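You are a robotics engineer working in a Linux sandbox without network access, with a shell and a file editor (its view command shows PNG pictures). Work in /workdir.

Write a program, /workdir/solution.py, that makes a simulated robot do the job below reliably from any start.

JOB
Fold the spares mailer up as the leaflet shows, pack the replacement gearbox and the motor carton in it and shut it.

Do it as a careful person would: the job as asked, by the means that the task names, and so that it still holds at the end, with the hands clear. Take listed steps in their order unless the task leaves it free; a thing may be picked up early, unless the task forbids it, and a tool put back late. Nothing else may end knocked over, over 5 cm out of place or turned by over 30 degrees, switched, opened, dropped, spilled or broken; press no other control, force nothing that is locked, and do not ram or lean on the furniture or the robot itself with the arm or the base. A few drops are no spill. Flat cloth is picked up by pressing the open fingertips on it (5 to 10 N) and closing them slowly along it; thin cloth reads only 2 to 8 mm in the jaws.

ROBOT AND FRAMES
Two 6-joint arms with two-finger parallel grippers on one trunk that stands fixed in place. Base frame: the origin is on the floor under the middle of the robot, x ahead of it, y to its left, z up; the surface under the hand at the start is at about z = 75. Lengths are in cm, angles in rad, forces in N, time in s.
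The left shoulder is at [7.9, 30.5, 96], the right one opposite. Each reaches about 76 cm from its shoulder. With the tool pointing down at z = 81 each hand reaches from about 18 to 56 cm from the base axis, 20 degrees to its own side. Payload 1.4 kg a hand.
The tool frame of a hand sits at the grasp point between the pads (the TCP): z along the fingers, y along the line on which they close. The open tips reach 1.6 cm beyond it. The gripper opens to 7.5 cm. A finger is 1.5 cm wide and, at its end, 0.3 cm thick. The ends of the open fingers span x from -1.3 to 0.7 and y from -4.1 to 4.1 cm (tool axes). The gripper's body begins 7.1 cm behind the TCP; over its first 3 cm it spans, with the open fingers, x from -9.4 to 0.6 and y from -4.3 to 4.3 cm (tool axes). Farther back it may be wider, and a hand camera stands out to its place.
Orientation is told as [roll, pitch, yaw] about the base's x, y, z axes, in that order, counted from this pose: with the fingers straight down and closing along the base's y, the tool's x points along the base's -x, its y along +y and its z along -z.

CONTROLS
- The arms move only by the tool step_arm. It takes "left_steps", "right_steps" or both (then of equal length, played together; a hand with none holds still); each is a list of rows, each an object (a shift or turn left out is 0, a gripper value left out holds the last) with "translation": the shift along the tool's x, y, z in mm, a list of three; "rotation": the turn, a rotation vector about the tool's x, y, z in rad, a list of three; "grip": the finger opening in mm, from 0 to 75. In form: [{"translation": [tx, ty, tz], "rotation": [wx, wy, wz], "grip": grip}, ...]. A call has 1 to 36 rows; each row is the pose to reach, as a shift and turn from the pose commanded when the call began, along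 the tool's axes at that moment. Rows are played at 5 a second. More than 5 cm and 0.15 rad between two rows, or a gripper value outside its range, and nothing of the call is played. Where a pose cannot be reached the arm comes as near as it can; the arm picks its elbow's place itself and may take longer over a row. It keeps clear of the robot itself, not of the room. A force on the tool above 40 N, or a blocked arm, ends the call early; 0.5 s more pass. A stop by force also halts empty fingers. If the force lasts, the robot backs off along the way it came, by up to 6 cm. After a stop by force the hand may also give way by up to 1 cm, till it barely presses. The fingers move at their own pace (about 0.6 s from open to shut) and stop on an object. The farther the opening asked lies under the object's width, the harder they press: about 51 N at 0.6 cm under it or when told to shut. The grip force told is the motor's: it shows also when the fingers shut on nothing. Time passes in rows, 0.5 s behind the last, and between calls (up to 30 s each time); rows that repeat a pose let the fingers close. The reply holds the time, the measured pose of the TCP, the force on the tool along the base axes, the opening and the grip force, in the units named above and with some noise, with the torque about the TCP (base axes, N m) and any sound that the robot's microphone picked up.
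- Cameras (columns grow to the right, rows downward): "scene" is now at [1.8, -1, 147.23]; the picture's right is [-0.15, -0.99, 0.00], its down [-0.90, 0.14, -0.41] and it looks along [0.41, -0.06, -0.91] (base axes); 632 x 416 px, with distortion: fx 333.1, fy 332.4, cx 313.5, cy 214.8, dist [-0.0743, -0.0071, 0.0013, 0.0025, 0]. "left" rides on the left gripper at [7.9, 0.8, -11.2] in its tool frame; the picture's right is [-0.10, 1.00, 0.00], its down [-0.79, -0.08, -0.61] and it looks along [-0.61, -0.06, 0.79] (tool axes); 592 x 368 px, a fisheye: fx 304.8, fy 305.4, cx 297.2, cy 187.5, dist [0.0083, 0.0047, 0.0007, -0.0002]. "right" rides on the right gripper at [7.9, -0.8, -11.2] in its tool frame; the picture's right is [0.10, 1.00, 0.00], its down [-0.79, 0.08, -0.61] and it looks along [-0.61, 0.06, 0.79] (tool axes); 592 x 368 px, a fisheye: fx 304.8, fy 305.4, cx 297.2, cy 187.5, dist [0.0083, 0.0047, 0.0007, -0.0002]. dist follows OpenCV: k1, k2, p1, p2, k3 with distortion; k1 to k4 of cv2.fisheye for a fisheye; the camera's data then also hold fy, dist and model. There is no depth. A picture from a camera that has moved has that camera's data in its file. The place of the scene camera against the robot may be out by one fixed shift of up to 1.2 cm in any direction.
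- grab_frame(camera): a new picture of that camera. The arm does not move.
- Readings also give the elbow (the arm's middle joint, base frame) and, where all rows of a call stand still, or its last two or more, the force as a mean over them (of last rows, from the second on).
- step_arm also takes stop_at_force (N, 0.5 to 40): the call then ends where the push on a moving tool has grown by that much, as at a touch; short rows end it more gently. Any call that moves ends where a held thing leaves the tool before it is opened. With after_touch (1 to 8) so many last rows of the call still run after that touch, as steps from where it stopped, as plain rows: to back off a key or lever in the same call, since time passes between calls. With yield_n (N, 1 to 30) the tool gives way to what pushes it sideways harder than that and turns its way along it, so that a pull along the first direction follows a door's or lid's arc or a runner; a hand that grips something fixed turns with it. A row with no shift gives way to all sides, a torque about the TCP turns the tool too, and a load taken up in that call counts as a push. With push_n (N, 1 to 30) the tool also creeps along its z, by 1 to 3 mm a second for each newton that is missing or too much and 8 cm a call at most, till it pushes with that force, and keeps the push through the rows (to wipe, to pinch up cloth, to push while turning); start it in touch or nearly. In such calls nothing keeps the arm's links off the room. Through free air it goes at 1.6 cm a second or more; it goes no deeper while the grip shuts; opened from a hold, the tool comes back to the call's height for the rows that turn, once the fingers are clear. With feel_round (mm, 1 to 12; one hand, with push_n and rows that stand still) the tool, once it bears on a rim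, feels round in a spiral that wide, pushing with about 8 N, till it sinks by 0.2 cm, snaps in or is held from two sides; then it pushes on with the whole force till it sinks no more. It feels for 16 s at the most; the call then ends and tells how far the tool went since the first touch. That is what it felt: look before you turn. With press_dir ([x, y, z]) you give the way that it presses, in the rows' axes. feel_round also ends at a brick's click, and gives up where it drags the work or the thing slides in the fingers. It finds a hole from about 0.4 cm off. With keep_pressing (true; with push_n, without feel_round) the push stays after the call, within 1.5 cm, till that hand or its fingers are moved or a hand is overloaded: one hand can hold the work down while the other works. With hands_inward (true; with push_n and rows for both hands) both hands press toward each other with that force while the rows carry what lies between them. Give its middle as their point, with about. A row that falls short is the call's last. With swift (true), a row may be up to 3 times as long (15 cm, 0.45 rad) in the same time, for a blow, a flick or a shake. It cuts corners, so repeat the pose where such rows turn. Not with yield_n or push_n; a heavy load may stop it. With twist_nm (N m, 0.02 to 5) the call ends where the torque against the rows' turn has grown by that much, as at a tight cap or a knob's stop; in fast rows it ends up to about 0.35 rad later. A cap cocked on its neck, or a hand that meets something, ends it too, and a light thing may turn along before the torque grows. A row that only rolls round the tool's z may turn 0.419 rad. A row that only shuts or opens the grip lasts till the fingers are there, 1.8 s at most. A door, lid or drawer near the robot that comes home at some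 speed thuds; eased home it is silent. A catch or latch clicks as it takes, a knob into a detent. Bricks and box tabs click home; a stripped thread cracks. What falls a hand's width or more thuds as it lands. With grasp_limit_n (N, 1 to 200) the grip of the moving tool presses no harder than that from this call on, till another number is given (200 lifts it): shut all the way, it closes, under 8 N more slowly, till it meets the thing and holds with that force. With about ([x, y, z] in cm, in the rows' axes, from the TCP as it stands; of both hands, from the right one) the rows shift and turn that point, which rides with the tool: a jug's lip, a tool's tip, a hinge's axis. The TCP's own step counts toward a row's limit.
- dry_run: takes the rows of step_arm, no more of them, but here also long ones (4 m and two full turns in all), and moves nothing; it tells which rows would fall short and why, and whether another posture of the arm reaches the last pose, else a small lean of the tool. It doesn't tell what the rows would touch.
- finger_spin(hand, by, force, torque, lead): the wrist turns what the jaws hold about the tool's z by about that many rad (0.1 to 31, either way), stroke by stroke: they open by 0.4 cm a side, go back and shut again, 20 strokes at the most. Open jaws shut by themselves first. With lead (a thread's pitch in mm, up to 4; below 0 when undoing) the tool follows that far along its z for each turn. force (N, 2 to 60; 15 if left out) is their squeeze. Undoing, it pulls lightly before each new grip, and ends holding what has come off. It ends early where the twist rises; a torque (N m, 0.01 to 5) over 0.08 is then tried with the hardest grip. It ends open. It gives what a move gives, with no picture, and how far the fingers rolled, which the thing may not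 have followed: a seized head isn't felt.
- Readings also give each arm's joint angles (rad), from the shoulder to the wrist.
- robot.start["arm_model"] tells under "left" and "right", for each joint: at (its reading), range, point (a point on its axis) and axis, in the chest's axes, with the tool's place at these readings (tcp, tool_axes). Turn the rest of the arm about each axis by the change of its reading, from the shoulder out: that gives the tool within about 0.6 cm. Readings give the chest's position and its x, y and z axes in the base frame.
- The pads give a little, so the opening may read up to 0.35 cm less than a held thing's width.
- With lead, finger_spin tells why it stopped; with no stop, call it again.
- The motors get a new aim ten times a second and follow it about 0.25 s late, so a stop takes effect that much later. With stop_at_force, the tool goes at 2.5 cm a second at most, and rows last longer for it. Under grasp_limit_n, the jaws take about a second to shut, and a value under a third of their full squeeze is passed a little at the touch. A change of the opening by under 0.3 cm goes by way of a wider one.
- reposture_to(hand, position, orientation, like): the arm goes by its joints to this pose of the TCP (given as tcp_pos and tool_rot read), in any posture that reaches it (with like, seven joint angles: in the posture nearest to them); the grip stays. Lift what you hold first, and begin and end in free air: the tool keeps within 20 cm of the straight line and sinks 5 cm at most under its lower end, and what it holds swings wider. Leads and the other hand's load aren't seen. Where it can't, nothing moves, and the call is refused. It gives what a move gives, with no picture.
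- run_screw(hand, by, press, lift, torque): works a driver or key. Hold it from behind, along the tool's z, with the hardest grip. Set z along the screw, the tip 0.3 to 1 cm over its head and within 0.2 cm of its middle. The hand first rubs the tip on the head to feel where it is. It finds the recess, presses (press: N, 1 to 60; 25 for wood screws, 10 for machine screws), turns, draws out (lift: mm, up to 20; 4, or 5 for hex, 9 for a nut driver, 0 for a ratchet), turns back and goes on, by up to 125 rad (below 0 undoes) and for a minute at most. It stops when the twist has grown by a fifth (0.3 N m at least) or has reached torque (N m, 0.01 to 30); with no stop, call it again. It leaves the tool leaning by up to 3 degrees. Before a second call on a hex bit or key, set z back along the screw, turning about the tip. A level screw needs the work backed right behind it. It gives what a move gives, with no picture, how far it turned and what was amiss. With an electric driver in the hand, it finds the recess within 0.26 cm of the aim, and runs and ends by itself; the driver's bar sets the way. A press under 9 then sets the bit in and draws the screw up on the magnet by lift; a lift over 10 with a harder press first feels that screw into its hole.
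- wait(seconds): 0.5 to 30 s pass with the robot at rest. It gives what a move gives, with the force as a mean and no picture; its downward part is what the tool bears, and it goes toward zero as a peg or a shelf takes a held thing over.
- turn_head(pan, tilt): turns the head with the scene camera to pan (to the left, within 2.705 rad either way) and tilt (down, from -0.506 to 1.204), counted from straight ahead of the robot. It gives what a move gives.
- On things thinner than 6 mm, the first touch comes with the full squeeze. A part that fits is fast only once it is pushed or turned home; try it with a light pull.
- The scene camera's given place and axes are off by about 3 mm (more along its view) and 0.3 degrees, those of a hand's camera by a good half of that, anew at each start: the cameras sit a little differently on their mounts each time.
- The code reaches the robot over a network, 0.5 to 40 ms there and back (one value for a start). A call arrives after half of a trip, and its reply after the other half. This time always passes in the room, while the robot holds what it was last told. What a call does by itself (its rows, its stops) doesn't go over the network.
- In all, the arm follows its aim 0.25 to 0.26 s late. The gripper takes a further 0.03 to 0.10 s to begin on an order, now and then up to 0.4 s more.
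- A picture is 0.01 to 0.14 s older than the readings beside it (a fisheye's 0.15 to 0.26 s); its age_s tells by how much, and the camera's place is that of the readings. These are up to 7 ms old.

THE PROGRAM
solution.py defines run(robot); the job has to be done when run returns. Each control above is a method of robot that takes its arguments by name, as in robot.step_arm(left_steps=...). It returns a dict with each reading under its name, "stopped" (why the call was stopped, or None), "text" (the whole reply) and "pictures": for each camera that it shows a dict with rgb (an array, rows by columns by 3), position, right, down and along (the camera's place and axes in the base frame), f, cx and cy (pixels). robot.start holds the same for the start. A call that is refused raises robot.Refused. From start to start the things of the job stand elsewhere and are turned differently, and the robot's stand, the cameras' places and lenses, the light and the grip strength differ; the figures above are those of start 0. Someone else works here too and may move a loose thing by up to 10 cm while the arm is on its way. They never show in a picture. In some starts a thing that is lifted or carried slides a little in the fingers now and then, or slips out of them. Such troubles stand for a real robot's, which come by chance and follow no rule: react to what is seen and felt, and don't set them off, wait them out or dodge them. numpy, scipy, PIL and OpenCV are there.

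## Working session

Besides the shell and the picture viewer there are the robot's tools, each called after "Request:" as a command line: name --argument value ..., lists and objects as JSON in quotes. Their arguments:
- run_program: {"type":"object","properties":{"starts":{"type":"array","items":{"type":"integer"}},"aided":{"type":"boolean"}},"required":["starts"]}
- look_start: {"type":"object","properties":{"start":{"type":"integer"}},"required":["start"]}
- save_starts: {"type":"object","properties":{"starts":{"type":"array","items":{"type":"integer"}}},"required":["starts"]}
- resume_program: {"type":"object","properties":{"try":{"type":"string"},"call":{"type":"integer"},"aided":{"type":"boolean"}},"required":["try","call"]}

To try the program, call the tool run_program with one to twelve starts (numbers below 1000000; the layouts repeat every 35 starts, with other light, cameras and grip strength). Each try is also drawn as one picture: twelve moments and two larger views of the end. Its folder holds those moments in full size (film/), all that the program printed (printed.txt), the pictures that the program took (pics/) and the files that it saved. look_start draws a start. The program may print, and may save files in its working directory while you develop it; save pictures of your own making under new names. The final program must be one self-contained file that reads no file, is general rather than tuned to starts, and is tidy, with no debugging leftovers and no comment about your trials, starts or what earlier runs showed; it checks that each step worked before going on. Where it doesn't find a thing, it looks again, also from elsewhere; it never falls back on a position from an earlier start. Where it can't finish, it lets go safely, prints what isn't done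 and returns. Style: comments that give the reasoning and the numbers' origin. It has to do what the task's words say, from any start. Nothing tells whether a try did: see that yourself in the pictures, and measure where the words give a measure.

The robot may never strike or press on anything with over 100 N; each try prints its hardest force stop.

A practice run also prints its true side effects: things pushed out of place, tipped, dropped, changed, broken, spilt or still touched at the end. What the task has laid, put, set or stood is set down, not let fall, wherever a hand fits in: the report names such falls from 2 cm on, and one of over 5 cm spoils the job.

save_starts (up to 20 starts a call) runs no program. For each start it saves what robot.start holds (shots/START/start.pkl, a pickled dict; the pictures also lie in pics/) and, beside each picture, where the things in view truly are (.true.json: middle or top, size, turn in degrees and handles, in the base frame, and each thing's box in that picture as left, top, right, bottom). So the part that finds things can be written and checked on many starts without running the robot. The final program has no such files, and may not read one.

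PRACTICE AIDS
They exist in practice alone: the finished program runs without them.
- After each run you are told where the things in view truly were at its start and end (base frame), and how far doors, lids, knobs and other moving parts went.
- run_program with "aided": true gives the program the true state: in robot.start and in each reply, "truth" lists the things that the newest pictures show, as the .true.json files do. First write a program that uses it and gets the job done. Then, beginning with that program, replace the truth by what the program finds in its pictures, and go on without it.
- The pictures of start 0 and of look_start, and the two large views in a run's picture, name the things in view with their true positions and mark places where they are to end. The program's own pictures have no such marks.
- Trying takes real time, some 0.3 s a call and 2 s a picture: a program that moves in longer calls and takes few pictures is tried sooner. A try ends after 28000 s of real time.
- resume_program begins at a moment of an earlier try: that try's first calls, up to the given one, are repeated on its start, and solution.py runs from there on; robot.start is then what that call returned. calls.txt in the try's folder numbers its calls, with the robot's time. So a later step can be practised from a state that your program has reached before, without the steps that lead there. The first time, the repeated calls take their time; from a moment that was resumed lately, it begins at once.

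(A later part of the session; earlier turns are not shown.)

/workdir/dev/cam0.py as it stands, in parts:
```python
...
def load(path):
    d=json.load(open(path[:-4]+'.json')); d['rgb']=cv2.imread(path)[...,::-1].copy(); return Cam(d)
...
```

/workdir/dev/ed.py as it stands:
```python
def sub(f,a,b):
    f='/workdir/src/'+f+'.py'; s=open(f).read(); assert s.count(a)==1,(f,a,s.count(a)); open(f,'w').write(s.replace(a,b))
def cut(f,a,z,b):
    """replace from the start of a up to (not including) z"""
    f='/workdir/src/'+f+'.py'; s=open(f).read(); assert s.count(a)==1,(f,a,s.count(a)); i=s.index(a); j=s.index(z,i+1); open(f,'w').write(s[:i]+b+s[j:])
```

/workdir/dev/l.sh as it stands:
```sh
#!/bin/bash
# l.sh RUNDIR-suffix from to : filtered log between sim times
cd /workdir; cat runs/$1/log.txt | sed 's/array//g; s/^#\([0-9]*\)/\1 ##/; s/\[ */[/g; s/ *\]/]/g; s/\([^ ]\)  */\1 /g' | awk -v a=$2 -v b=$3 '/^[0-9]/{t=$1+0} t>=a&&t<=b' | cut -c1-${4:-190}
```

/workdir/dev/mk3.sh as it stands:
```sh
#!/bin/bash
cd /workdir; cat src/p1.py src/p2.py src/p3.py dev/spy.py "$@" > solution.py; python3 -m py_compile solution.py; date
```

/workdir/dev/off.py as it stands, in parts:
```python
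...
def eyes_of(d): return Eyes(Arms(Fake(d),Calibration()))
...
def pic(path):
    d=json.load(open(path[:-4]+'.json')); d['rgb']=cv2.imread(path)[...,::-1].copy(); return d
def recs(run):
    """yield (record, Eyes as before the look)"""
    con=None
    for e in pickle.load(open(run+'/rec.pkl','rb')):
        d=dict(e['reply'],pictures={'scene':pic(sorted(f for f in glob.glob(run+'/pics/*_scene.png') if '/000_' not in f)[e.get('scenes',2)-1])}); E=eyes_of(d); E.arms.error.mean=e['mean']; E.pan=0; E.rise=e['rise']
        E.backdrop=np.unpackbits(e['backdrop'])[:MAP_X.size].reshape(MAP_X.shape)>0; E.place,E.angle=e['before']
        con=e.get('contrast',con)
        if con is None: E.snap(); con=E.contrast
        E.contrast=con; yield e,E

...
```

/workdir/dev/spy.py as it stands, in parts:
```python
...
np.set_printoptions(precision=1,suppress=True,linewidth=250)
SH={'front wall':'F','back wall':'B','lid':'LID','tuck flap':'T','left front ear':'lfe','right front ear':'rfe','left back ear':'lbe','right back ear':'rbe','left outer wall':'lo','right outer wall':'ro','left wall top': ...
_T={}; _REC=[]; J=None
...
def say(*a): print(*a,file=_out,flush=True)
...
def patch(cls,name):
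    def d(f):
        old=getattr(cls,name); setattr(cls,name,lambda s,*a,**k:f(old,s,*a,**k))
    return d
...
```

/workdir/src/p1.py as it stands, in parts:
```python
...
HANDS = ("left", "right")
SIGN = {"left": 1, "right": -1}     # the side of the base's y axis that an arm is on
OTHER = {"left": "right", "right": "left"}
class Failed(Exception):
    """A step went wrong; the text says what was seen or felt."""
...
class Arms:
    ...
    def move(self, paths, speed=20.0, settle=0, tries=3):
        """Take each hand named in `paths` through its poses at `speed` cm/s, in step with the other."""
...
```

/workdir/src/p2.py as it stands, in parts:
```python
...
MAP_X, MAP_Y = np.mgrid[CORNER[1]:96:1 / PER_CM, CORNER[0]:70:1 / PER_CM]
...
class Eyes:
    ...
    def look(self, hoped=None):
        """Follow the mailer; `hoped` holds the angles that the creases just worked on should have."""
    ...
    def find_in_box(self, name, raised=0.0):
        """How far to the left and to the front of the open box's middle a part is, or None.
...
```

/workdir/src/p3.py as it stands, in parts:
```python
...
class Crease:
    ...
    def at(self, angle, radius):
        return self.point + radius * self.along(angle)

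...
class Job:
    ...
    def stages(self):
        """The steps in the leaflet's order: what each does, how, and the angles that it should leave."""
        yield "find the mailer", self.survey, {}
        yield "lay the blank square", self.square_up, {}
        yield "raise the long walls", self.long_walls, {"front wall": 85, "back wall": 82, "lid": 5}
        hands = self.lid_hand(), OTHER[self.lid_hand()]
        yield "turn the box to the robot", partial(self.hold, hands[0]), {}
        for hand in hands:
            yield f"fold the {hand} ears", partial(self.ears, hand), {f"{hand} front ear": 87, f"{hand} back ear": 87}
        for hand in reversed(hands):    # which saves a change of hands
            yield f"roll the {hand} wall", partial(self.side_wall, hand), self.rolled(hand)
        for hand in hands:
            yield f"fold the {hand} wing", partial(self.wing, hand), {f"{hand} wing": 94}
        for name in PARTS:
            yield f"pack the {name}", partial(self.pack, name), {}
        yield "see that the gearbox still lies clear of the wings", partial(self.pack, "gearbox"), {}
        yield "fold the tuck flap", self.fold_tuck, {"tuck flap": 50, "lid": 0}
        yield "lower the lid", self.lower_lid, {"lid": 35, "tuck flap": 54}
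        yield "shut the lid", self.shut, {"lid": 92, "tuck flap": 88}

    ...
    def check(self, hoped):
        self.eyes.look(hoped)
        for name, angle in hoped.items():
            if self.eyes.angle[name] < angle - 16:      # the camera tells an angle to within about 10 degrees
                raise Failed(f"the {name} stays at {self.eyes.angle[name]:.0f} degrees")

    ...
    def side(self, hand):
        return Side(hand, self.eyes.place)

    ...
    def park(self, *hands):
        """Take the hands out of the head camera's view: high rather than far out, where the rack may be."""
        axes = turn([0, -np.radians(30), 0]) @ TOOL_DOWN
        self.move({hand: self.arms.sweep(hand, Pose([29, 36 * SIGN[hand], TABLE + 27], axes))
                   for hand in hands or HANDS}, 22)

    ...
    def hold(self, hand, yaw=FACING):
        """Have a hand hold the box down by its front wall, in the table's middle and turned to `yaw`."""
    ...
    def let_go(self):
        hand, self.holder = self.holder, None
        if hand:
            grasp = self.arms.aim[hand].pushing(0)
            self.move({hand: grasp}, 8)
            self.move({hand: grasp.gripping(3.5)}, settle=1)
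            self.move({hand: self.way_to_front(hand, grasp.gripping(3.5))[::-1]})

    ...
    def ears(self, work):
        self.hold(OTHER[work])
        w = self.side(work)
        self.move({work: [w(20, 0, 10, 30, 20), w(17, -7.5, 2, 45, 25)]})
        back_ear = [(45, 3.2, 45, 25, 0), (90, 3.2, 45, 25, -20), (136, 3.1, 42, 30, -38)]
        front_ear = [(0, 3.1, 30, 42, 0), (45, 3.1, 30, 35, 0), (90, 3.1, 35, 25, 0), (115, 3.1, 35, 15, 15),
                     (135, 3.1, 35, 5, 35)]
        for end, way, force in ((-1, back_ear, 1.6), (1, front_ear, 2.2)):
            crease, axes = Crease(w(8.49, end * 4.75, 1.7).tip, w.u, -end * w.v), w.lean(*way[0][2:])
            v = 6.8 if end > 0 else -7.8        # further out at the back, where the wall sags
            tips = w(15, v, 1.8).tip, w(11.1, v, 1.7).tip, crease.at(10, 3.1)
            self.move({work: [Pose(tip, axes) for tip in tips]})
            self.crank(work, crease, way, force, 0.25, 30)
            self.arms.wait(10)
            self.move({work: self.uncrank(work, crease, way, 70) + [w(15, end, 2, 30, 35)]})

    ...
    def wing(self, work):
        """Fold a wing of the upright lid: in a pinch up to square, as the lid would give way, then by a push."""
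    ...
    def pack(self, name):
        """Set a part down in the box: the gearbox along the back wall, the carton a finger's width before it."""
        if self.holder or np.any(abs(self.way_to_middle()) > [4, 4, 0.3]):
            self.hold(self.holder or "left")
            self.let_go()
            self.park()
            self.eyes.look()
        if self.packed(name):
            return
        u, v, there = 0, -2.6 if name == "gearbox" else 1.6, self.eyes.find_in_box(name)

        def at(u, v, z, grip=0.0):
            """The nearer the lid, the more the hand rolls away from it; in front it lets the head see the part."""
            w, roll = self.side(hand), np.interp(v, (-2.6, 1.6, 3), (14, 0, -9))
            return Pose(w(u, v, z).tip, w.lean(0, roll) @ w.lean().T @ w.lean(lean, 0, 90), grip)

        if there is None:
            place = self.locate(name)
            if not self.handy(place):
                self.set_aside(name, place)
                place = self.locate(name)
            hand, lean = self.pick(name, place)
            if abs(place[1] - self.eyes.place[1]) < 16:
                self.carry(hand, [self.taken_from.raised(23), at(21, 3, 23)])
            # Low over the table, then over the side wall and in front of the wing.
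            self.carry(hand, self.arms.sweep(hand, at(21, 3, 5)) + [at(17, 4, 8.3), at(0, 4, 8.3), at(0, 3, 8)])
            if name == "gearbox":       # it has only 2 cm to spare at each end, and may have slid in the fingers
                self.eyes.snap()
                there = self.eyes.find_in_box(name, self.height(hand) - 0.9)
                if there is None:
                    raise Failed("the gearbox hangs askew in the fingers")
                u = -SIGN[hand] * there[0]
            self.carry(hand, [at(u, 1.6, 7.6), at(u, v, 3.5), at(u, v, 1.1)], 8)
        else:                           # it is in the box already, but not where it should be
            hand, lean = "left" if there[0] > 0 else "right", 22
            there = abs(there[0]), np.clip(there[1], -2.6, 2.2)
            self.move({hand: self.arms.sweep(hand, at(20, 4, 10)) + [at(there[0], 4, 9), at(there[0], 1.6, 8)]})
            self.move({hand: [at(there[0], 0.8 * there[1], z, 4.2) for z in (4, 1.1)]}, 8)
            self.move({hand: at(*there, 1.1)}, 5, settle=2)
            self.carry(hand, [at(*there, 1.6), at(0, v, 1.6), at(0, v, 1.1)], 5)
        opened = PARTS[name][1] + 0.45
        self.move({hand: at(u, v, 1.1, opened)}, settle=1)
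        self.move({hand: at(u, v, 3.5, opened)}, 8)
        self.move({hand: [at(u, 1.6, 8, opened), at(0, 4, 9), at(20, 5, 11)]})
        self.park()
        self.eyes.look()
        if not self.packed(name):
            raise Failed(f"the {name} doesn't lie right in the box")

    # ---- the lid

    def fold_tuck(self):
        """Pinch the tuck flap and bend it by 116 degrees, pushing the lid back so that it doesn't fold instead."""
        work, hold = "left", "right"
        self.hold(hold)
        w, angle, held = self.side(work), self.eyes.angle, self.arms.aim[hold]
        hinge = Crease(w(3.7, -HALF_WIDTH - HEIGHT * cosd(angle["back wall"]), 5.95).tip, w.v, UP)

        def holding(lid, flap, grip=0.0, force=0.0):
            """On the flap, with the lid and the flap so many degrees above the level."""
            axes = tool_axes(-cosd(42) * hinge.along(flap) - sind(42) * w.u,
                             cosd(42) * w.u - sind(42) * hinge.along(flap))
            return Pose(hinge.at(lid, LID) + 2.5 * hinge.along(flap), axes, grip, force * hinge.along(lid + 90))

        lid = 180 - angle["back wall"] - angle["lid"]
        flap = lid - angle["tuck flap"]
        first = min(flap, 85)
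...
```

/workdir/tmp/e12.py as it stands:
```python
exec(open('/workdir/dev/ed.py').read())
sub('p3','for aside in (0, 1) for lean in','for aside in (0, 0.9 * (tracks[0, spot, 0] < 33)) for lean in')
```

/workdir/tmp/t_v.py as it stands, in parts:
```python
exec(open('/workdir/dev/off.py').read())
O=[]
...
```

```bash
cd /workdir && dev/l.sh 059_start72 428 486 170; echo; dev/l.sh 059_start72 579 700 170
```

```text
428 hold+12: L[3.5 5.2 3.9]F[0 0 -1]w3.50 | 
429 hold+13: L[3.5 5. 3.9]F[0 0 -1]w0.26 | M[42.2, -0.6, 75.2] -91.0 t0
429 look call 269 pic 57 cost 1 at [42.7 0.3] 268 err [0.5 0.9] -0.7 lbe:81(89) rt:80(93) ri:100(86)
430 hold+20: L[3.7 4.7 3.7]F[0 0 -12]w0.26 | 
434 wing+20: R[10.3 -6. 10.]F[-1 -1 -1]w5.47 | 
435 wing+21>pinch: R[9.6 -4.4 10.]F[2 0 1]w0.22 | rw=30 rt=91 ri=89
438 wing+22: R[7.4 -3. 10.2]F[1 0 0]w0.22 | rw=87
439 wing+23: R[5.8 -2.7 10.6]F[-1 2 2]w4.03 | rw=84
441 wing+24: R[3. -5.2 11.5]F[-3 -3 -1]w4.03 | LID=-6 rw=160
456 wing+27: R[19.9 3.1 13.]F[0 0 0]w0.00 | LID=-0
456 look call 278 pic 58 cost 1 at [42.8 0.4] 269 err [0.4 0.9] 0.4 lbe:81(89) rw:96(159) rt:80(91) ri:100(89)
456 ## call 278 pack('gearbox',) M[42.4, -0.5, 75.2] -91.0 t0 F=87 B=82 lfe=89 lbe=89 lw=96 lo=90 lt=80 li=99 rfe=89 rbe=89 rw=159 ro=90 rt=91 ri=89
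458 hold+20: L[3.7 4.7 3.7]F[0 0 -12]w0.26 | 
459 let_go+4: L[3.6 4.5 4.]F[-1 0 -2]w0.26 | 
461 let_go+5: L[3.5 4.6 4.]F[0 0 -1]w3.46 | 
465 let_go+6: L[17.8 4.1 11.]F[1 0 1]w0.00 | rw=95
468 pack+5>park: L[35.3 14.2 26.8]F[1 1 2]w0.00 R[36.4 13.2 26.8]F[0 1 2]w0.00 | 
468 look call 284 pic 59 cost 0 at [42.8 0.4] 269 err [0.4 0.9] 0.1 lbe:81(89) rt:80(91) ri:100(89)
   offset gearbox pic 59 None 
   offset gearbox pic 59 None 
   find gearbox head pic 60 [44. 43.5 0.] ([43.4, 42.2, 76.0], 180.0)
471 pick+9: L[43. 2.6 8.]F[0 0 -1]w6.53 | 
   find gearbox hand pic 61 [44.5 43.2 177.] ([43.4, 42.2, 76.0], 180.0)
474 pick+25: L[43. -0.8 0.6]F[0 0 0]w6.53 | 
475 pick+27: L[43. -0.9 0.6]F[0 0 -1]w2.52 | 
476 _+11>carry: L[42.9 0.4 4.]F[0 0 1]w2.52 | 
   ! INJECT gearbox 1
480 _+10: L[21.2 3. 5.]F[0 0 0]w2.52 | 
481 _+10: L[21.1 3. 5.1]F[0 0 0]w3.62 | 
482 _+10: L[21. 3. 5.1]F[0 0 0]w0.00 | 
485 _+10: L[-0.1 3.1 8.2]F[0 0 -1]w0.00 | 
   ! FAILED carry+5 the part isn't in the fingers
486 withdraw+3: L[-0.2 3.1 8.3]F[0 0 -1]w0.00 R[36.5 13. 26.9]F[0 0 0]w0.00 | 

579 fold_tuck+25: L[26. 3.8 13.9]F[1 0 0]w0.00 | 
   @ replacement gearbox [47.9, -2.2, 76.6] 84.0 90 box(-0.3,-3.2,1.6)
   @ motor carton [43.1, -1.6, 76.3] -100.0 0 box(-0.0,1.6,1.3)
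579 look call 345 pic 75 cost 1 at [45.1 -1.] 266 err [0.4 0.7] -0.4 LID:-3 T:48 lbe:81(89)
579 ## call 345 lower_lid M[44.7, -1.7, 75.1] -94.0 t0 F=84 B=79 T=47 lfe=89 lbe=89 lw=97 lo=90 lt=80 li=99 rfe=89 rbe=89 rw=80 ro=90 rt=81 ri=98
584 hold+17: R[-6.6 7.5 4.3]F[-1 0 -2]w0.26 | M[42.1, 0.0, 75.5] -177.0 t2
   @ replacement gearbox [42.0, -3.2, 76.9] 2.0 91 box(-0.3,-3.2,1.9)
   @ motor carton [42.0, 1.6, 76.7] 177.0 2 box(-0.0,1.6,1.7)
584 look call 347 pic 76 cost 1 at [42.5 0.8] 183 err [0.4 0.8] -0.2 lbe:81(89)
586 hold+20: R[-5.6 4.3 3.7]F[-1 0 -12]w0.26 | 
588 let_go+4: R[-5.6 4. 4.1]F[-1 0 -1]w0.26 | 
589 let_go+5: R[-5.9 4. 4.1]F[-1 0 -1]w3.46 | M[42.0, 0.0, 75.1] -177.0 t0
592 let_go+6: R[22.5 10. 17.9]F[0 0 1]w0.00 | 
592 look call 352 pic 77 cost 1 at [42.4 0.8] 183 err [0.4 0.8] -0.2 lbe:81(89)
595 lower_lid+21: L[7. 0.2 3.1]F[-1 0 -1]w0.00 R[10.3 0.5 16.3]F[1 1 0]w5.02 | 
597 lower_lid+22: L[5. 0.1 3.2]F[-1 0 -1]w0.00 R[6.5 -0.1 15.4]F[1 1 -1]w5.02 | 
601 lower_lid+25: R[-2.5 -0.1 11.4]F[-4 -1 -10]w5.04 L[11.9 0.1 2.6]F[2 1 1]w0.00 | M[42.0, 2.8, 75.1] -178.0 t0 LID=35 T=106 rw=82 rt=86 ri=93
   ! 602.4 call 356 ['stopped in row 7 (right hand): the held thing left the tool; the commanded pose is now the measured one']
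608 _play+27: L[14.1 0.2 13.7]F[1 0 1]w0.00 R[12. 0.1 12.]F[0 1 0]w6.98 | B=81 LID=13 T=61
608 lower_lid+27: R[12. 0.1 12.]F[0 1 0]w6.98 L[14.1 0.2 13.7]F[1 0 1]w0.00 | 
   @ replacement gearbox [41.9, -0.5, 76.6] 0.0 90 box(-0.2,-3.3,1.6)
   @ motor carton [42.0, 4.4, 76.3] 176.0 0 box(0.1,1.6,1.3)
608 look call 360 pic 78 cost 1 at [42.4 3.8] 182 err [0.4 1.] -0.1 LID:15 T:55(61) lbe:81(89)
   ! FAILED check+4 the lid stays at 15 degrees
610 withdraw+3: L[11.1 0.4 13.7]F[0 0 0]w0.00 R[14.9 0. 12.]F[0 1 0]w6.98 | 
612 withdraw+12: L[14.5 1.8 19.3]F[1 0 1]w0.00 | 
612 withdraw+13: L[14.6 1.8 23.]F[1 0 1]w0.00 | 
614 withdraw+12: R[20.8 1.1 15.2]F[1 0 1]w7.49 | 
615 withdraw+13: R[20.8 1. 23.]F[1 0 1]w7.49 | 
618 withdraw+14>park: L[32.6 12.1 27.2]F[0 0 -1]w0.00 R[39.2 14.7 27.]F[1 0 0]w0.00 | 
618 look call 367 pic 79 cost 0 at [42.4 3.8] 182 err [0.4 1.] 0.0 lbe:81(89)
622 lower_lid+21: L[7. -0.2 3.3]F[-2 -1 -1]w0.00 R[6.7 0.5 17.6]F[-1 0 -1]w4.87 | 
623 lower_lid+22: L[5. -0. 3.3]F[-2 -1 -1]w0.00 R[3.7 0.1 15.]F[-1 0 -1]w4.87 | 
627 lower_lid+25: R[-2.6 -0.1 11.]F[-3 -1 -8]w5.16 L[11.8 0.2 2.8]F[1 1 1]w0.00 | M[41.9, 5.1, 75.1] -178.0 t0 B=89 LID=30 T=111 rt=95 ri=85
630 lower_lid+27: R[12. -0. 12.3]F[0 0 0]w7.03 L[14.1 0.1 13.7]F[1 0 1]w0.00 | LID=13 T=64
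   @ replacement gearbox [41.8, 1.9, 76.6] 2.0 90 box(-0.1,-3.5,1.6)
   @ motor carton [41.8, 6.8, 76.3] 176.0 0 box(0.0,1.4,1.3)
630 look call 372 pic 80 cost 3 at [42.2 6.7] 182 err [0.4 1.3] 0.3 B:84(89) LID:19(13) lbe:81(89) rt:80(94) ri:100(86)
630 ## call 372 shut M[41.8, 5.4, 75.1] -178.0 t0 F=85 B=89 LID=13 T=64 lfe=89 lbe=89 lw=96 lo=90 lt=80 li=99 rfe=89 rbe=89 rw=84 ro=90 rt=94 ri=86
632 shut+16: L[14.1 -0.2 13.8]F[0 0 1]w0.00 R[12. -0.1 12.3]F[-1 0 -1]w7.03 | 
633 shut+19: L[1. 0.1 19.3]F[1 0 0]w0.00 R[6.4 -0.2 7.2]F[-1 0 0]w7.03 | 
635 shut+20: L[3. 0.1 14.2]F[-1 0 -2]w0.00 R[3.6 -0.1 7.]F[-2 0 -1]w7.03 | M[41.7, 6.9, 75.1] -178.0 t0 LID=22 T=74
637 shut+26: L[4. 0.1 10.4]F[-1 0 -3]w0.00 R[3.1 0.1 7.1]F[-1 0 0]w7.03 | LID=29 T=110
638 shut+26: L[3.1 0.1 9.7]F[-3 0 -3]w0.00 R[3. 0. 7.3]F[-1 0 0]w7.03 | T=124
638 shut+26: L[2.3 0.1 9.5]F[-3 -1 -3]w0.00 R[3. 0.1 7.3]F[-2 0 -1]w7.03 | T=132
640 shut+26: L[2.2 -0. 8.5]F[-3 0 -2]w0.00 R[2.5 -0.2 7.6]F[-3 0 -2]w7.03 | M[41.8, 7.5, 75.1] -176.0 t0 T=145
641 shut+26: L[3.1 0.1 6.8]F[-2 0 -1]w0.00 R[1.1 -0.2 7.8]F[-2 -1 -5]w7.06 | M[41.8, 9.5, 75.1] -177.0 t0
643 shut+27: L[11. 0.2 8.6]F[1 0 2]w0.00 R[2.6 0. 5.3]F[-1 0 -3]w7.03 | M[41.7, 10.4, 75.1] -177.0 t0 B=91 LID=13 T=79
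646 shut+31: R[4.1 1.9 1.4]F[0 0 -2]w7.03 L[7.5 -0.5 5.2]F[-4 -1 -4]w0.00 | F=88
650 shut+34: R[-0.3 1.3 3.4]F[-3 0 -1]w7.01 L[3.6 0.4 4.7]F[-3 0 0]w0.00 | M[41.8, 13.7, 75.1] 177.0 t0 F=90 LID=11
675 shut+37: R[2.7 0.1 10.4]F[0 0 1]w7.03 L[9.9 0.3 5.6]F[2 1 2]w0.00 | M[41.6, 14.5, 75.1] 177.0 t0
677 shut+40>park: L[29.6 12. 26.9]F[0 0 1]w0.00 | 
681 shut+41: R[14. 0.1 7.7]F[0 0 1]w7.49 | 
   @ replacement gearbox [41.3, 11.2, 76.6] -3.0 90 box(-0.1,-3.3,1.6)
   @ motor carton [41.7, 16.0, 76.3] 172.0 0 box(0.0,1.5,1.3)
   lid_height 11.9
684 shut+43>park: L[29.7 11.9 26.9]F[0 0 1]w0.00 R[42. 14.7 26.9]F[0 1 1]w0.00 | 
   ! FAILED shut+45 the lid stands 5.8 cm open
685 withdraw+3: L[29.6 11.9 26.9]F[0 0 0]w0.00 R[41.9 14.7 26.8]F[0 0 0]w0.00 | 
686 withdraw+13: L[29.6 11.9 26.9]F[0 0 0]w0.00 | 
687 withdraw+13: R[41.9 14.7 26.8]F[0 0 0]w0.00 | 
688 withdraw+14>park: L[29.6 11.9 26.9]F[0 0 1]w0.00 R[42.1 14.7 26.8]F[0 1 1]w0.00 | 
688 look call 394 pic 82 cost 8 at [42.3 15.5] 179 err [0.7 1.] 1.6 B:83(91) LID:30(11) T:68(79) lbe:81(89) rt:80(93) ri:100(86)
692 shut+16: L[14.1 0.1 14.]F[0 0 0]w0.00 R[12.1 0. 11.9]F[0 0 0]w7.01 | 
693 shut+19: L[2.7 0.2 17.2]F[1 0 1]w0.00 R[6.6 0.1 6.9]F[-1 0 0]w7.01 | 
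695 shut+20: L[3.8 0.1 12.3]F[-1 0 -1]w0.00 R[3.7 -0.2 7.]F[-2 0 -1]w7.01 | M[41.7, 15.8, 75.1] 179.0 t0 LID=16 T=101
696 shut+26: L[4.3 0.2 9.6]F[-1 0 -1]w0.00 R[3.1 0. 7.3]F[-1 0 0]w7.01 | LID=22 T=98
697 shut+26: L[3.2 0.4 9.1]F[-1 0 -1]w0.00 R[2.9 0.1 7.5]F[-2 0 0]w7.01 | M[41.7, 16.5, 75.1] 178.0 t0 LID=14 T=80
698 shut+26: L[2.4 0.4 9.1]F[-3 0 -1]w0.00 R[2.8 0.1 7.6]F[-2 0 0]w7.01 | LID=11 T=84
699 shut+26: L[2.6 0.3 7.8]F[-3 0 -1]w0.00 R[2.3 -0.3 7.8]F[-3 0 -2]w6.98 | M[41.9, 17.8, 75.1] -179.0 t0 LID=8 T=101
700 shut+26: L[3.5 0.1 6.3]F[-3 0 -1]w0.00 R[1.6 -0.4 7.9]F[-5 -1 -5]w7.01 | M[42.1, 19.2, 75.1] -178.0 t0 T=116
```

```bash
cd /workdir && dev/l.sh 059_start72 486 518 150; for s in 70 71 74 75 76 77 79 81 82 85 86; do echo == $s; grep -A40 "INJECT" runs/059_start$s/log.txt | grep -E "[lr]w=|box\(|offset" | grep -v "^#" | head -7| sed 's/\[ */[/g; s/\([^ ]\)  */\1 /g' | cut -c1-130; done
```

```text
486 withdraw+3: L[-0.2 3.1 8.3]F[0 0 -1]w0.00 R[36.5 13. 26.9]F[0 0 0]w0.00 | 
487 withdraw+12: L[2.5 2.2 14.1]F[0 0 2]w0.00 | 
489 withdraw+13: L[2.5 2.1 23.2]F[0 0 1]w0.00 | 
489 withdraw+13: R[36.5 13. 26.9]F[0 0 0]w0.00 | 
493 withdraw+14>park: L[35.3 14.3 27.]F[0 0 0]w0.00 R[36.5 13.1 26.9]F[0 1 1]w0.00 | 
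   @ replacement gearbox [40.3, 20.7, 76.3] 91.0 90 
493 look call 300 pic 62 cost 0 at [42.8 0.4] 269 err [0.4 0.9] 0.1 lbe:81(89) rt:80(91) ri:100(89)
   offset gearbox pic 62 None 
   offset gearbox pic 62 None 
   find gearbox head pic 63 [40.8 21.8 93.] ([40.3, 20.7, 76.3], 91.0)
497 pick+9: L[24.5 2.9 7.9]F[0 0 -1]w6.50 | 
   find gearbox hand pic 64 [40.8 20.5 90.] ([40.3, 20.7, 76.3], 91.0)
499 pick+9: L[23.2 2.5 8.]F[0 0 0]w6.50 | 
   find gearbox hand pic 65 [40.8 20. 90.] ([40.3, 20.7, 76.3], 91.0)
502 pick+25: L[19.5 2.3 0.7]F[0 0 -1]w6.50 | 
504 pick+27: L[19.5 2.3 0.7]F[0 0 -1]w2.02 | 
505 _+11>carry: L[21. 2.6 3.8]F[0 0 2]w2.02 | 
508 _+11>carry: L[-0. 3.2 8.]F[0 0 0]w2.02 | 
   @ replacement gearbox [39.0, 1.2, 83.5] 89.0 99 box(1.6,3.4,8.5)
   offset gearbox pic 66 1.6,4.2 box(1.6,3.4,8.5)
510 _+11>carry: L[-2.2 -3. 1.5]F[1 0 0]w2.02 | LID=3 rw=80
511 pack+41: L[-2. -2.9 1.4]F[0 0 0]w3.00 | 
512 pack+42: L[-1.5 -2.2 2.8]F[1 1 2]w3.00 | 
515 pack+43: L[19.8 4.8 10.9]F[0 0 1]w0.00 | 
518 pack+44>park: L[35.2 14.3 26.9]F[0 1 1]w0.00 R[36.5 13.1 26.9]F[0 0 1]w0.00 | 
   @ replacement gearbox [44.8, -0.9, 76.6] 89.0 90 box(-0.3,-2.4,1.6)
518 look call 316 pic 67 cost 5 at [42.9 0.2] 270 err [0.5 0.8] -0.4 lbe:81(89) rw:92(80) rt:80(91) ri:100(89)
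   offset gearbox pic 67 -0.2,-2.4 box(-0.3,-2.4,1.6)
518 look call 317 pic 68 cost 3 at [42.9 0.1] 270 err [0.5 0.7] -0.2 lbe:81(89) rw:88(80) rt:80(91) ri:100(89)
518 ## call 317 pack('motor carton',) M[42.4, -0.6, 75.1] -90.0 t0 F=87 B=82 LID=3 lfe=89 lbe=89 lw=96 lo=90 lt=80 li=99 rfe=89 rbe=89 rw=80 ro=90 rt=
   offset motor carton pic 68 None 
   offset motor carton pic 68 None 
   find motor carton head pic 69 [55. -26. 183.] ([54.6, -26.6, 76.0], 179.0)
== 70
   @ motor carton [39.8, -0.1, 76.3] -96.0 0 box(-0.5,1.5,1.3)
   offset motor carton pic 60 -0.4,1.4 box(-0.5,1.5,1.3)
   offset gearbox pic 61 0.2,-1.8 box(0.2,-2.0,1.3)
   @ replacement gearbox [45.4, -0.8, 76.4] -97.0 0 box(0.2,-2.1,1.4)
   @ motor carton [41.8, -0.9, 76.3] -100.0 0 box(-0.4,1.5,1.3)
   @ replacement gearbox [42.1, -1.9, 76.6] -175.0 2 box(0.2,-2.0,1.6)
   @ motor carton [41.2, 1.6, 76.6] -178.0 2 box(-0.5,1.5,1.6)
== 71
   offset gearbox pic 49 None 
   offset gearbox pic 49 None 
   @ replacement gearbox [39.0, 1.2, 83.4] 91.0 9 box(0.4,3.1,8.4)
   offset gearbox pic 52 0.6,4.1 box(0.4,3.1,8.4)
   @ replacement gearbox [44.6, 0.7, 76.3] 91.0 0 box(-0.1,-2.2,1.3)
   offset gearbox pic 53 0.1,-1.9 box(-0.1,-2.2,1.3)
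   offset motor carton pic 54 None 
== 74
   @ motor carton [41.8, 0.7, 76.3] -90.0 0 box(-0.3,1.7,1.3)
   offset motor carton pic 54 -0.1,1.4 box(-0.3,1.7,1.3)
   offset gearbox pic 55 -0.0,-1.8 box(-0.1,-2.1,1.3)
   @ replacement gearbox [47.9, 0.0, 76.4] -93.0 0 box(-0.1,-2.1,1.4)
   @ motor carton [44.1, 0.1, 76.3] -94.0 0 box(-0.2,1.7,1.3)
   @ replacement gearbox [41.3, -0.7, 76.6] -176.0 2 box(-0.1,-2.1,1.6)
   @ motor carton [40.9, 3.1, 76.7] -177.0 2 box(-0.3,1.7,1.7)
== 75
   @ replacement gearbox [40.2, 0.8, 76.3] 89.0 0 box(0.4,1.8,1.3)
   offset gearbox pic 58 0.4,1.8 box(0.4,1.8,1.3)
   offset gearbox pic 58 0.4,1.8 box(0.4,1.8,1.3)
   @ replacement gearbox [44.3, 0.3, 76.3] 89.0 0 box(-0.2,-1.9,1.3)
   offset gearbox pic 59 -0.2,-1.8 box(-0.2,-1.9,1.3)
   offset motor carton pic 60 None 
   offset motor carton pic 60 None 
== 76
   @ replacement gearbox [39.7, 0.7, 76.3] -96.0 0 box(0.5,3.0,1.3)
   offset gearbox pic 62 None box(0.5,3.0,1.3)
   offset gearbox pic 62 None box(0.5,3.0,1.3)
== 77
   @ motor carton [41.1, 0.7, 76.3] 86.0 0 box(-0.4,1.6,1.3)
   offset motor carton pic 58 -0.3,1.4 box(-0.4,1.6,1.3)
   offset gearbox pic 59 0.1,-1.6 box(0.2,-1.8,1.3)
   @ replacement gearbox [47.0, 0.0, 76.4] 84.0 0 box(0.2,-1.8,1.4)
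   @ motor carton [43.6, -0.2, 76.3] 82.0 0 box(-0.4,1.6,1.3)
   @ replacement gearbox [41.7, -0.6, 76.5] 2.0 1 box(0.1,-1.8,1.5)
   @ motor carton [41.1, 2.8, 76.5] 1.0 1 box(-0.3,1.6,1.5)
== 79
   offset motor carton pic 57 None 
   offset motor carton pic 57 None 
   @ replacement gearbox [45.0, -0.1, 76.3] 86.0 0 box(0.5,-3.1,1.3)
   @ motor carton [40.5, -0.3, 76.3] -95.0 0 box(-0.1,1.4,1.3)
   offset motor carton pic 60 0.0,1.2 box(-0.1,1.4,1.3)
   offset gearbox pic 61 0.4,-2.8 box(0.5,-3.1,1.3)
== 81
   @ replacement gearbox [39.5, 1.0, 76.3] 92.0 0 box(0.5,3.2,1.3)
   offset gearbox pic 48 None box(0.5,3.2,1.3)
   offset gearbox pic 48 None box(0.5,3.2,1.3)
== 82
   @ motor carton [41.6, -0.2, 76.3] -91.0 0 box(0.1,1.6,1.3)
   offset motor carton pic 54 0.1,1.4 box(0.1,1.6,1.3)
   offset gearbox pic 55 0.4,-1.6 box(0.3,-2.1,1.3)
   @ replacement gearbox [47.7, -1.3, 76.3] 89.0 0 box(0.3,-2.1,1.3)
   @ motor carton [44.0, -1.2, 76.3] -95.0 0 box(0.1,1.6,1.3)
   @ replacement gearbox [42.3, -2.1, 76.6] 7.0 2 box(0.4,-2.0,1.6)
   @ motor carton [41.8, 1.5, 76.6] -176.0 2 box(0.1,1.6,1.6)
== 85
   @ replacement gearbox [37.4, 1.8, 76.3] 84.0 0 box(0.3,2.2,1.3)
   offset gearbox pic 64 0.2,2.0 box(0.3,2.2,1.3)
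   offset gearbox pic 64 0.2,2.0 box(0.3,2.2,1.3)
   @ replacement gearbox [41.7, 1.1, 76.3] 85.0 0 box(0.1,-2.5,1.3)
   offset gearbox pic 65 -0.1,-2.2 box(0.1,-2.5,1.3)
   offset motor carton pic 66 None 
   offset motor carton pic 66 None 
== 86
   @ replacement gearbox [41.6, 0.7, 76.3] 93.0 180 box(0.4,0.8,1.3)
   offset gearbox pic 59 0.4,1.1 box(0.4,0.8,1.3)
   offset gearbox pic 59 0.4,1.1 box(0.4,0.8,1.3)
   @ replacement gearbox [44.3, 0.3, 76.3] 90.0 180 box(-0.0,-1.9,1.3)
   offset gearbox pic 60 -0.1,-1.6 box(-0.0,-1.9,1.3)
   offset motor carton pic 61 None 
   offset motor carton pic 61 None 
```

```bash
cd /workdir && python3 - <<'E'
exec(open('dev/ed.py').read())
sub('p3',"""            v = 6.8 if end > 0 else -7.8        # further out at the back, where the wall sags
            tips = w(15, v, 1.8).tip, w(11.1, v, 1.7).tip, crease.at(10, 3.1)
""","""            tips = w(15, end * 7, 1.8).tip, crease.at(-35, 3.3), crease.at(10, 3.2)
""")
E
cat > tmp/t_wing.py <<'E'
exec(open('/workdir/dev/off.py').read())
import re
o=[]
for run in sorted(glob.glob('runs/05[6789]_*')):
    t=[int(l.split()[0][1:]) for l in open(run+'/log.txt') if re.match(r'#\d+ call \d+ fold_tuck',l)]
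    if not t: continue
    R=pickle.load(open(run+'/rec.pkl','rb')); e=[e for e in R if e['reply']['t']<=t[0]+.5][-1]
    d=dict(e['reply'],pictures={'scene':pic(sorted(f for f in glob.glob(run+'/pics/*_scene.png') if '/000_' not in f)[e['scenes']-1])}); E=eyes_of(d); E.arms.error.mean=e['mean']; E.pan=0; E.rise=e['rise']; E.contrast=e['contrast']
    E.backdrop=np.unpackbits(e['backdrop'])[:MAP_X.size].reshape(MAP_X.shape)>0; E.place,E.angle=e['before']
    E.look({'left wing':94,'right wing':94}); tr=e['true'][1] or {}
    o.append(run[6:].replace('_start','.')+' '+' '.join(f"{E.angle[k]:.0f}/{tr.get(k,0):.0f}" for k in ('left wing','right wing')))
print('; '.join(o))
E
python3 tmp/t_wing.py
```

```text
56.35 98/97 94/94; 56.37 94/98 95/93; 56.39 96/98 95/94; 56.48 100/100 94/96; 56.49 95/96 95/93; 56.50 98/97 94/96; 56.51 98/98 95/95; 56.52 100/98 95/96; 56.54 98/96 94/98; 56.55 97/98 94/98; 56.57 99/97 93/93; 56.59 99/99 94/93; 57.60 98/98 94/94; 57.61 97/94 94/94; 57.62 100/99 95/96; 57.63 96/95 93/92; 57.64 98/97 94/95; 57.65 98/96 93/97; 57.66 101/100 93/94; 57.69 95/96 96/94; 58.106 98/0 93/0; 58.110 98/0 92/0; 58.113 93/0 95/0; 58.114 96/0 95/0; 58.128 94/0 94/0; 58.132 92/0 97/0; 58.133 96/0 95/0; 58.137 98/0 94/0; 58.143 96/0 95/0; 58.161 96/0 93/0; 58.173 94/0 94/0; 58.182 96/0 91/0; 59.70 98/96 93/93; 59.71 98/97 93/95; 59.72 97/96 83/80; 59.74 95/101 95/94; 59.75 99/96 94/94; 59.77 97/98 94/95; 59.79 95/96 95/97; 59.82 95/95 94/95; 59.85 96/94 94/96; 59.86 99/98 99/100
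```

```bash
cd /workdir && python3 - <<'E'
exec(open('dev/ed.py').read())
sub('p3',"""                u = -SIGN[hand] * there[0]
""","""                u = np.clip(-SIGN[hand] * there[0], -play, play)
""")
sub('p3',"""        u, v, there = 0, -2.6 if name == "gearbox" else 1.6, self.eyes.find_in_box(name)
""","""        u, v, there = 0, -2.6 if name == "gearbox" else 1.6, self.eyes.find_in_box(name)
        play = 0.9                      # how far the hand can go off the middle before it bends a wing
""")
sub('p3',"""                if there is None:
                    raise Failed("the gearbox hangs askew in the fingers")
""","""                if there is None or abs(there[0]) > 1.8 + play:
                    raise Failed("the gearbox hangs askew in the fingers")
""")
sub('p3',"""            there = abs(there[0]), np.clip(there[1], -2.6, 2.2)
""","""            u = -min(abs(there[0]) / 2, play)
            there = abs(there[0]) + u, np.clip(there[1], -2.6, 2.2)
""")
sub('p3',"[at(*there, 1.6), at(0, v, 1.6), at(0, v, 1.1)]","[at(*there, 1.6), at(u, v, 1.6), at(u, v, 1.1)]")
sub('p3',"""        yield "fold the tuck flap", self""","""        yield "see that the wings still clear the walls", self.mend_wings, {}
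        yield "fold the tuck flap", self""")
sub('p3',"""    # ---- the lid

""","""    # ---- the lid

    def mend_wings(self):
        \"\"\"Fold a wing again if a hand has brushed it back: short of square, it would land on the side wall.\"\"\"
        self.eyes.look({f"{hand} wing": 94 for hand in HANDS})
        for hand in [hand for hand in HANDS if self.eyes.angle[f"{hand} wing"] < 88]:
            self.wing(hand)
            self.check({f"{hand} wing": 94})

""")
E
grep -h "offset gearbox" runs/05[6-9]*/log.txt | grep ",[34]\.[0-9]\( \|$\)" | awk '{print $5,$6}' | sed 's/,[0-9.]* box(/:/; s/,.*//' | sort -n | tr '\n' ' '; echo; grep -h -E "^[0-9]+ (pack\+3[0-9]|_\+11)>carry" runs/05[679]*/log.txt | grep "w=" | sed 's/\[ */[/g; s/\([^ ]\)  */\1 /g' | cut -c1-130
```

```text
-0.4 -0.2:-0.1 0.1 0.1:0.0 0.1:0.1 0.2 0.2 0.2:0.1 0.2:0.2 0.2:0.2 0.3:0.1 0.3:0.3 0.4 0.4 0.4:0.2 0.4:0.3 0.4:0.3 0.4:0.3 0.5 0.5 0.5:0.3 0.5:0.4 0.5:0.5 0.5:0.5 0.6 0.6 0.6:0.4 0.6:0.4 0.6:0.4 0.6:0.4 0.6:0.5 0.6:0.5 0.6:0.7 0.7:0.5 0.7:0.6 0.7:0.6 0.8 0.9:0.8 0.9:0.9 1.0 1.6:1.6 
510 _+11>carry: L[-2.2 -3. 1.5]F[1 0 0]w2.02 | LID=3 rw=80
```

```bash
cd /workdir && cat > dev/fault2.py <<'E'

def _kind(): return int(round(J.arms.robot.start['left_tcp_pos'][0]*100))%12
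@patch(Eyes,'find_part')
def _(old,s,name,*a,**k):
    r=old(s,name,*a,**k)
    if r is not None and name=='gearbox' and s.angle['left wing']>60:
        d=(-2.2,-1.5,1.2,1.9)[_kind()%4]; w=np.array([np.cos(r[2]),np.sin(r[2])]); w*=np.sign(w@[1,.1]); r[:2]+=d*w; say('   ! SHIFT',d)
    return r
_F={}
@patch(Job,'mend_wings')
def _(old,s):
    k=_kind()//4
    if k<2 and not _F:
        _F[1]=1; hand=HANDS[k]; say('   ! BRUSH',hand); s.hold(OTHER[hand]); w=s.side(hand)
        s.move({hand:[w(18,4,13,30,45),w(5.5,3,11.5,25,50),w(5.5,-2,11.5,25,50)]}); s.move({hand:w(9.3,-2.4,11.5,25,50)},5); s.move({hand:[w(8,3,12,25,50),w(18,4,13,30,45)]}); s.let_go(); s.park()
    return old(s)
E
dev/mk3.sh dev/fault2.py; cp -r src keep/src060
```

```text
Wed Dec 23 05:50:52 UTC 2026
```

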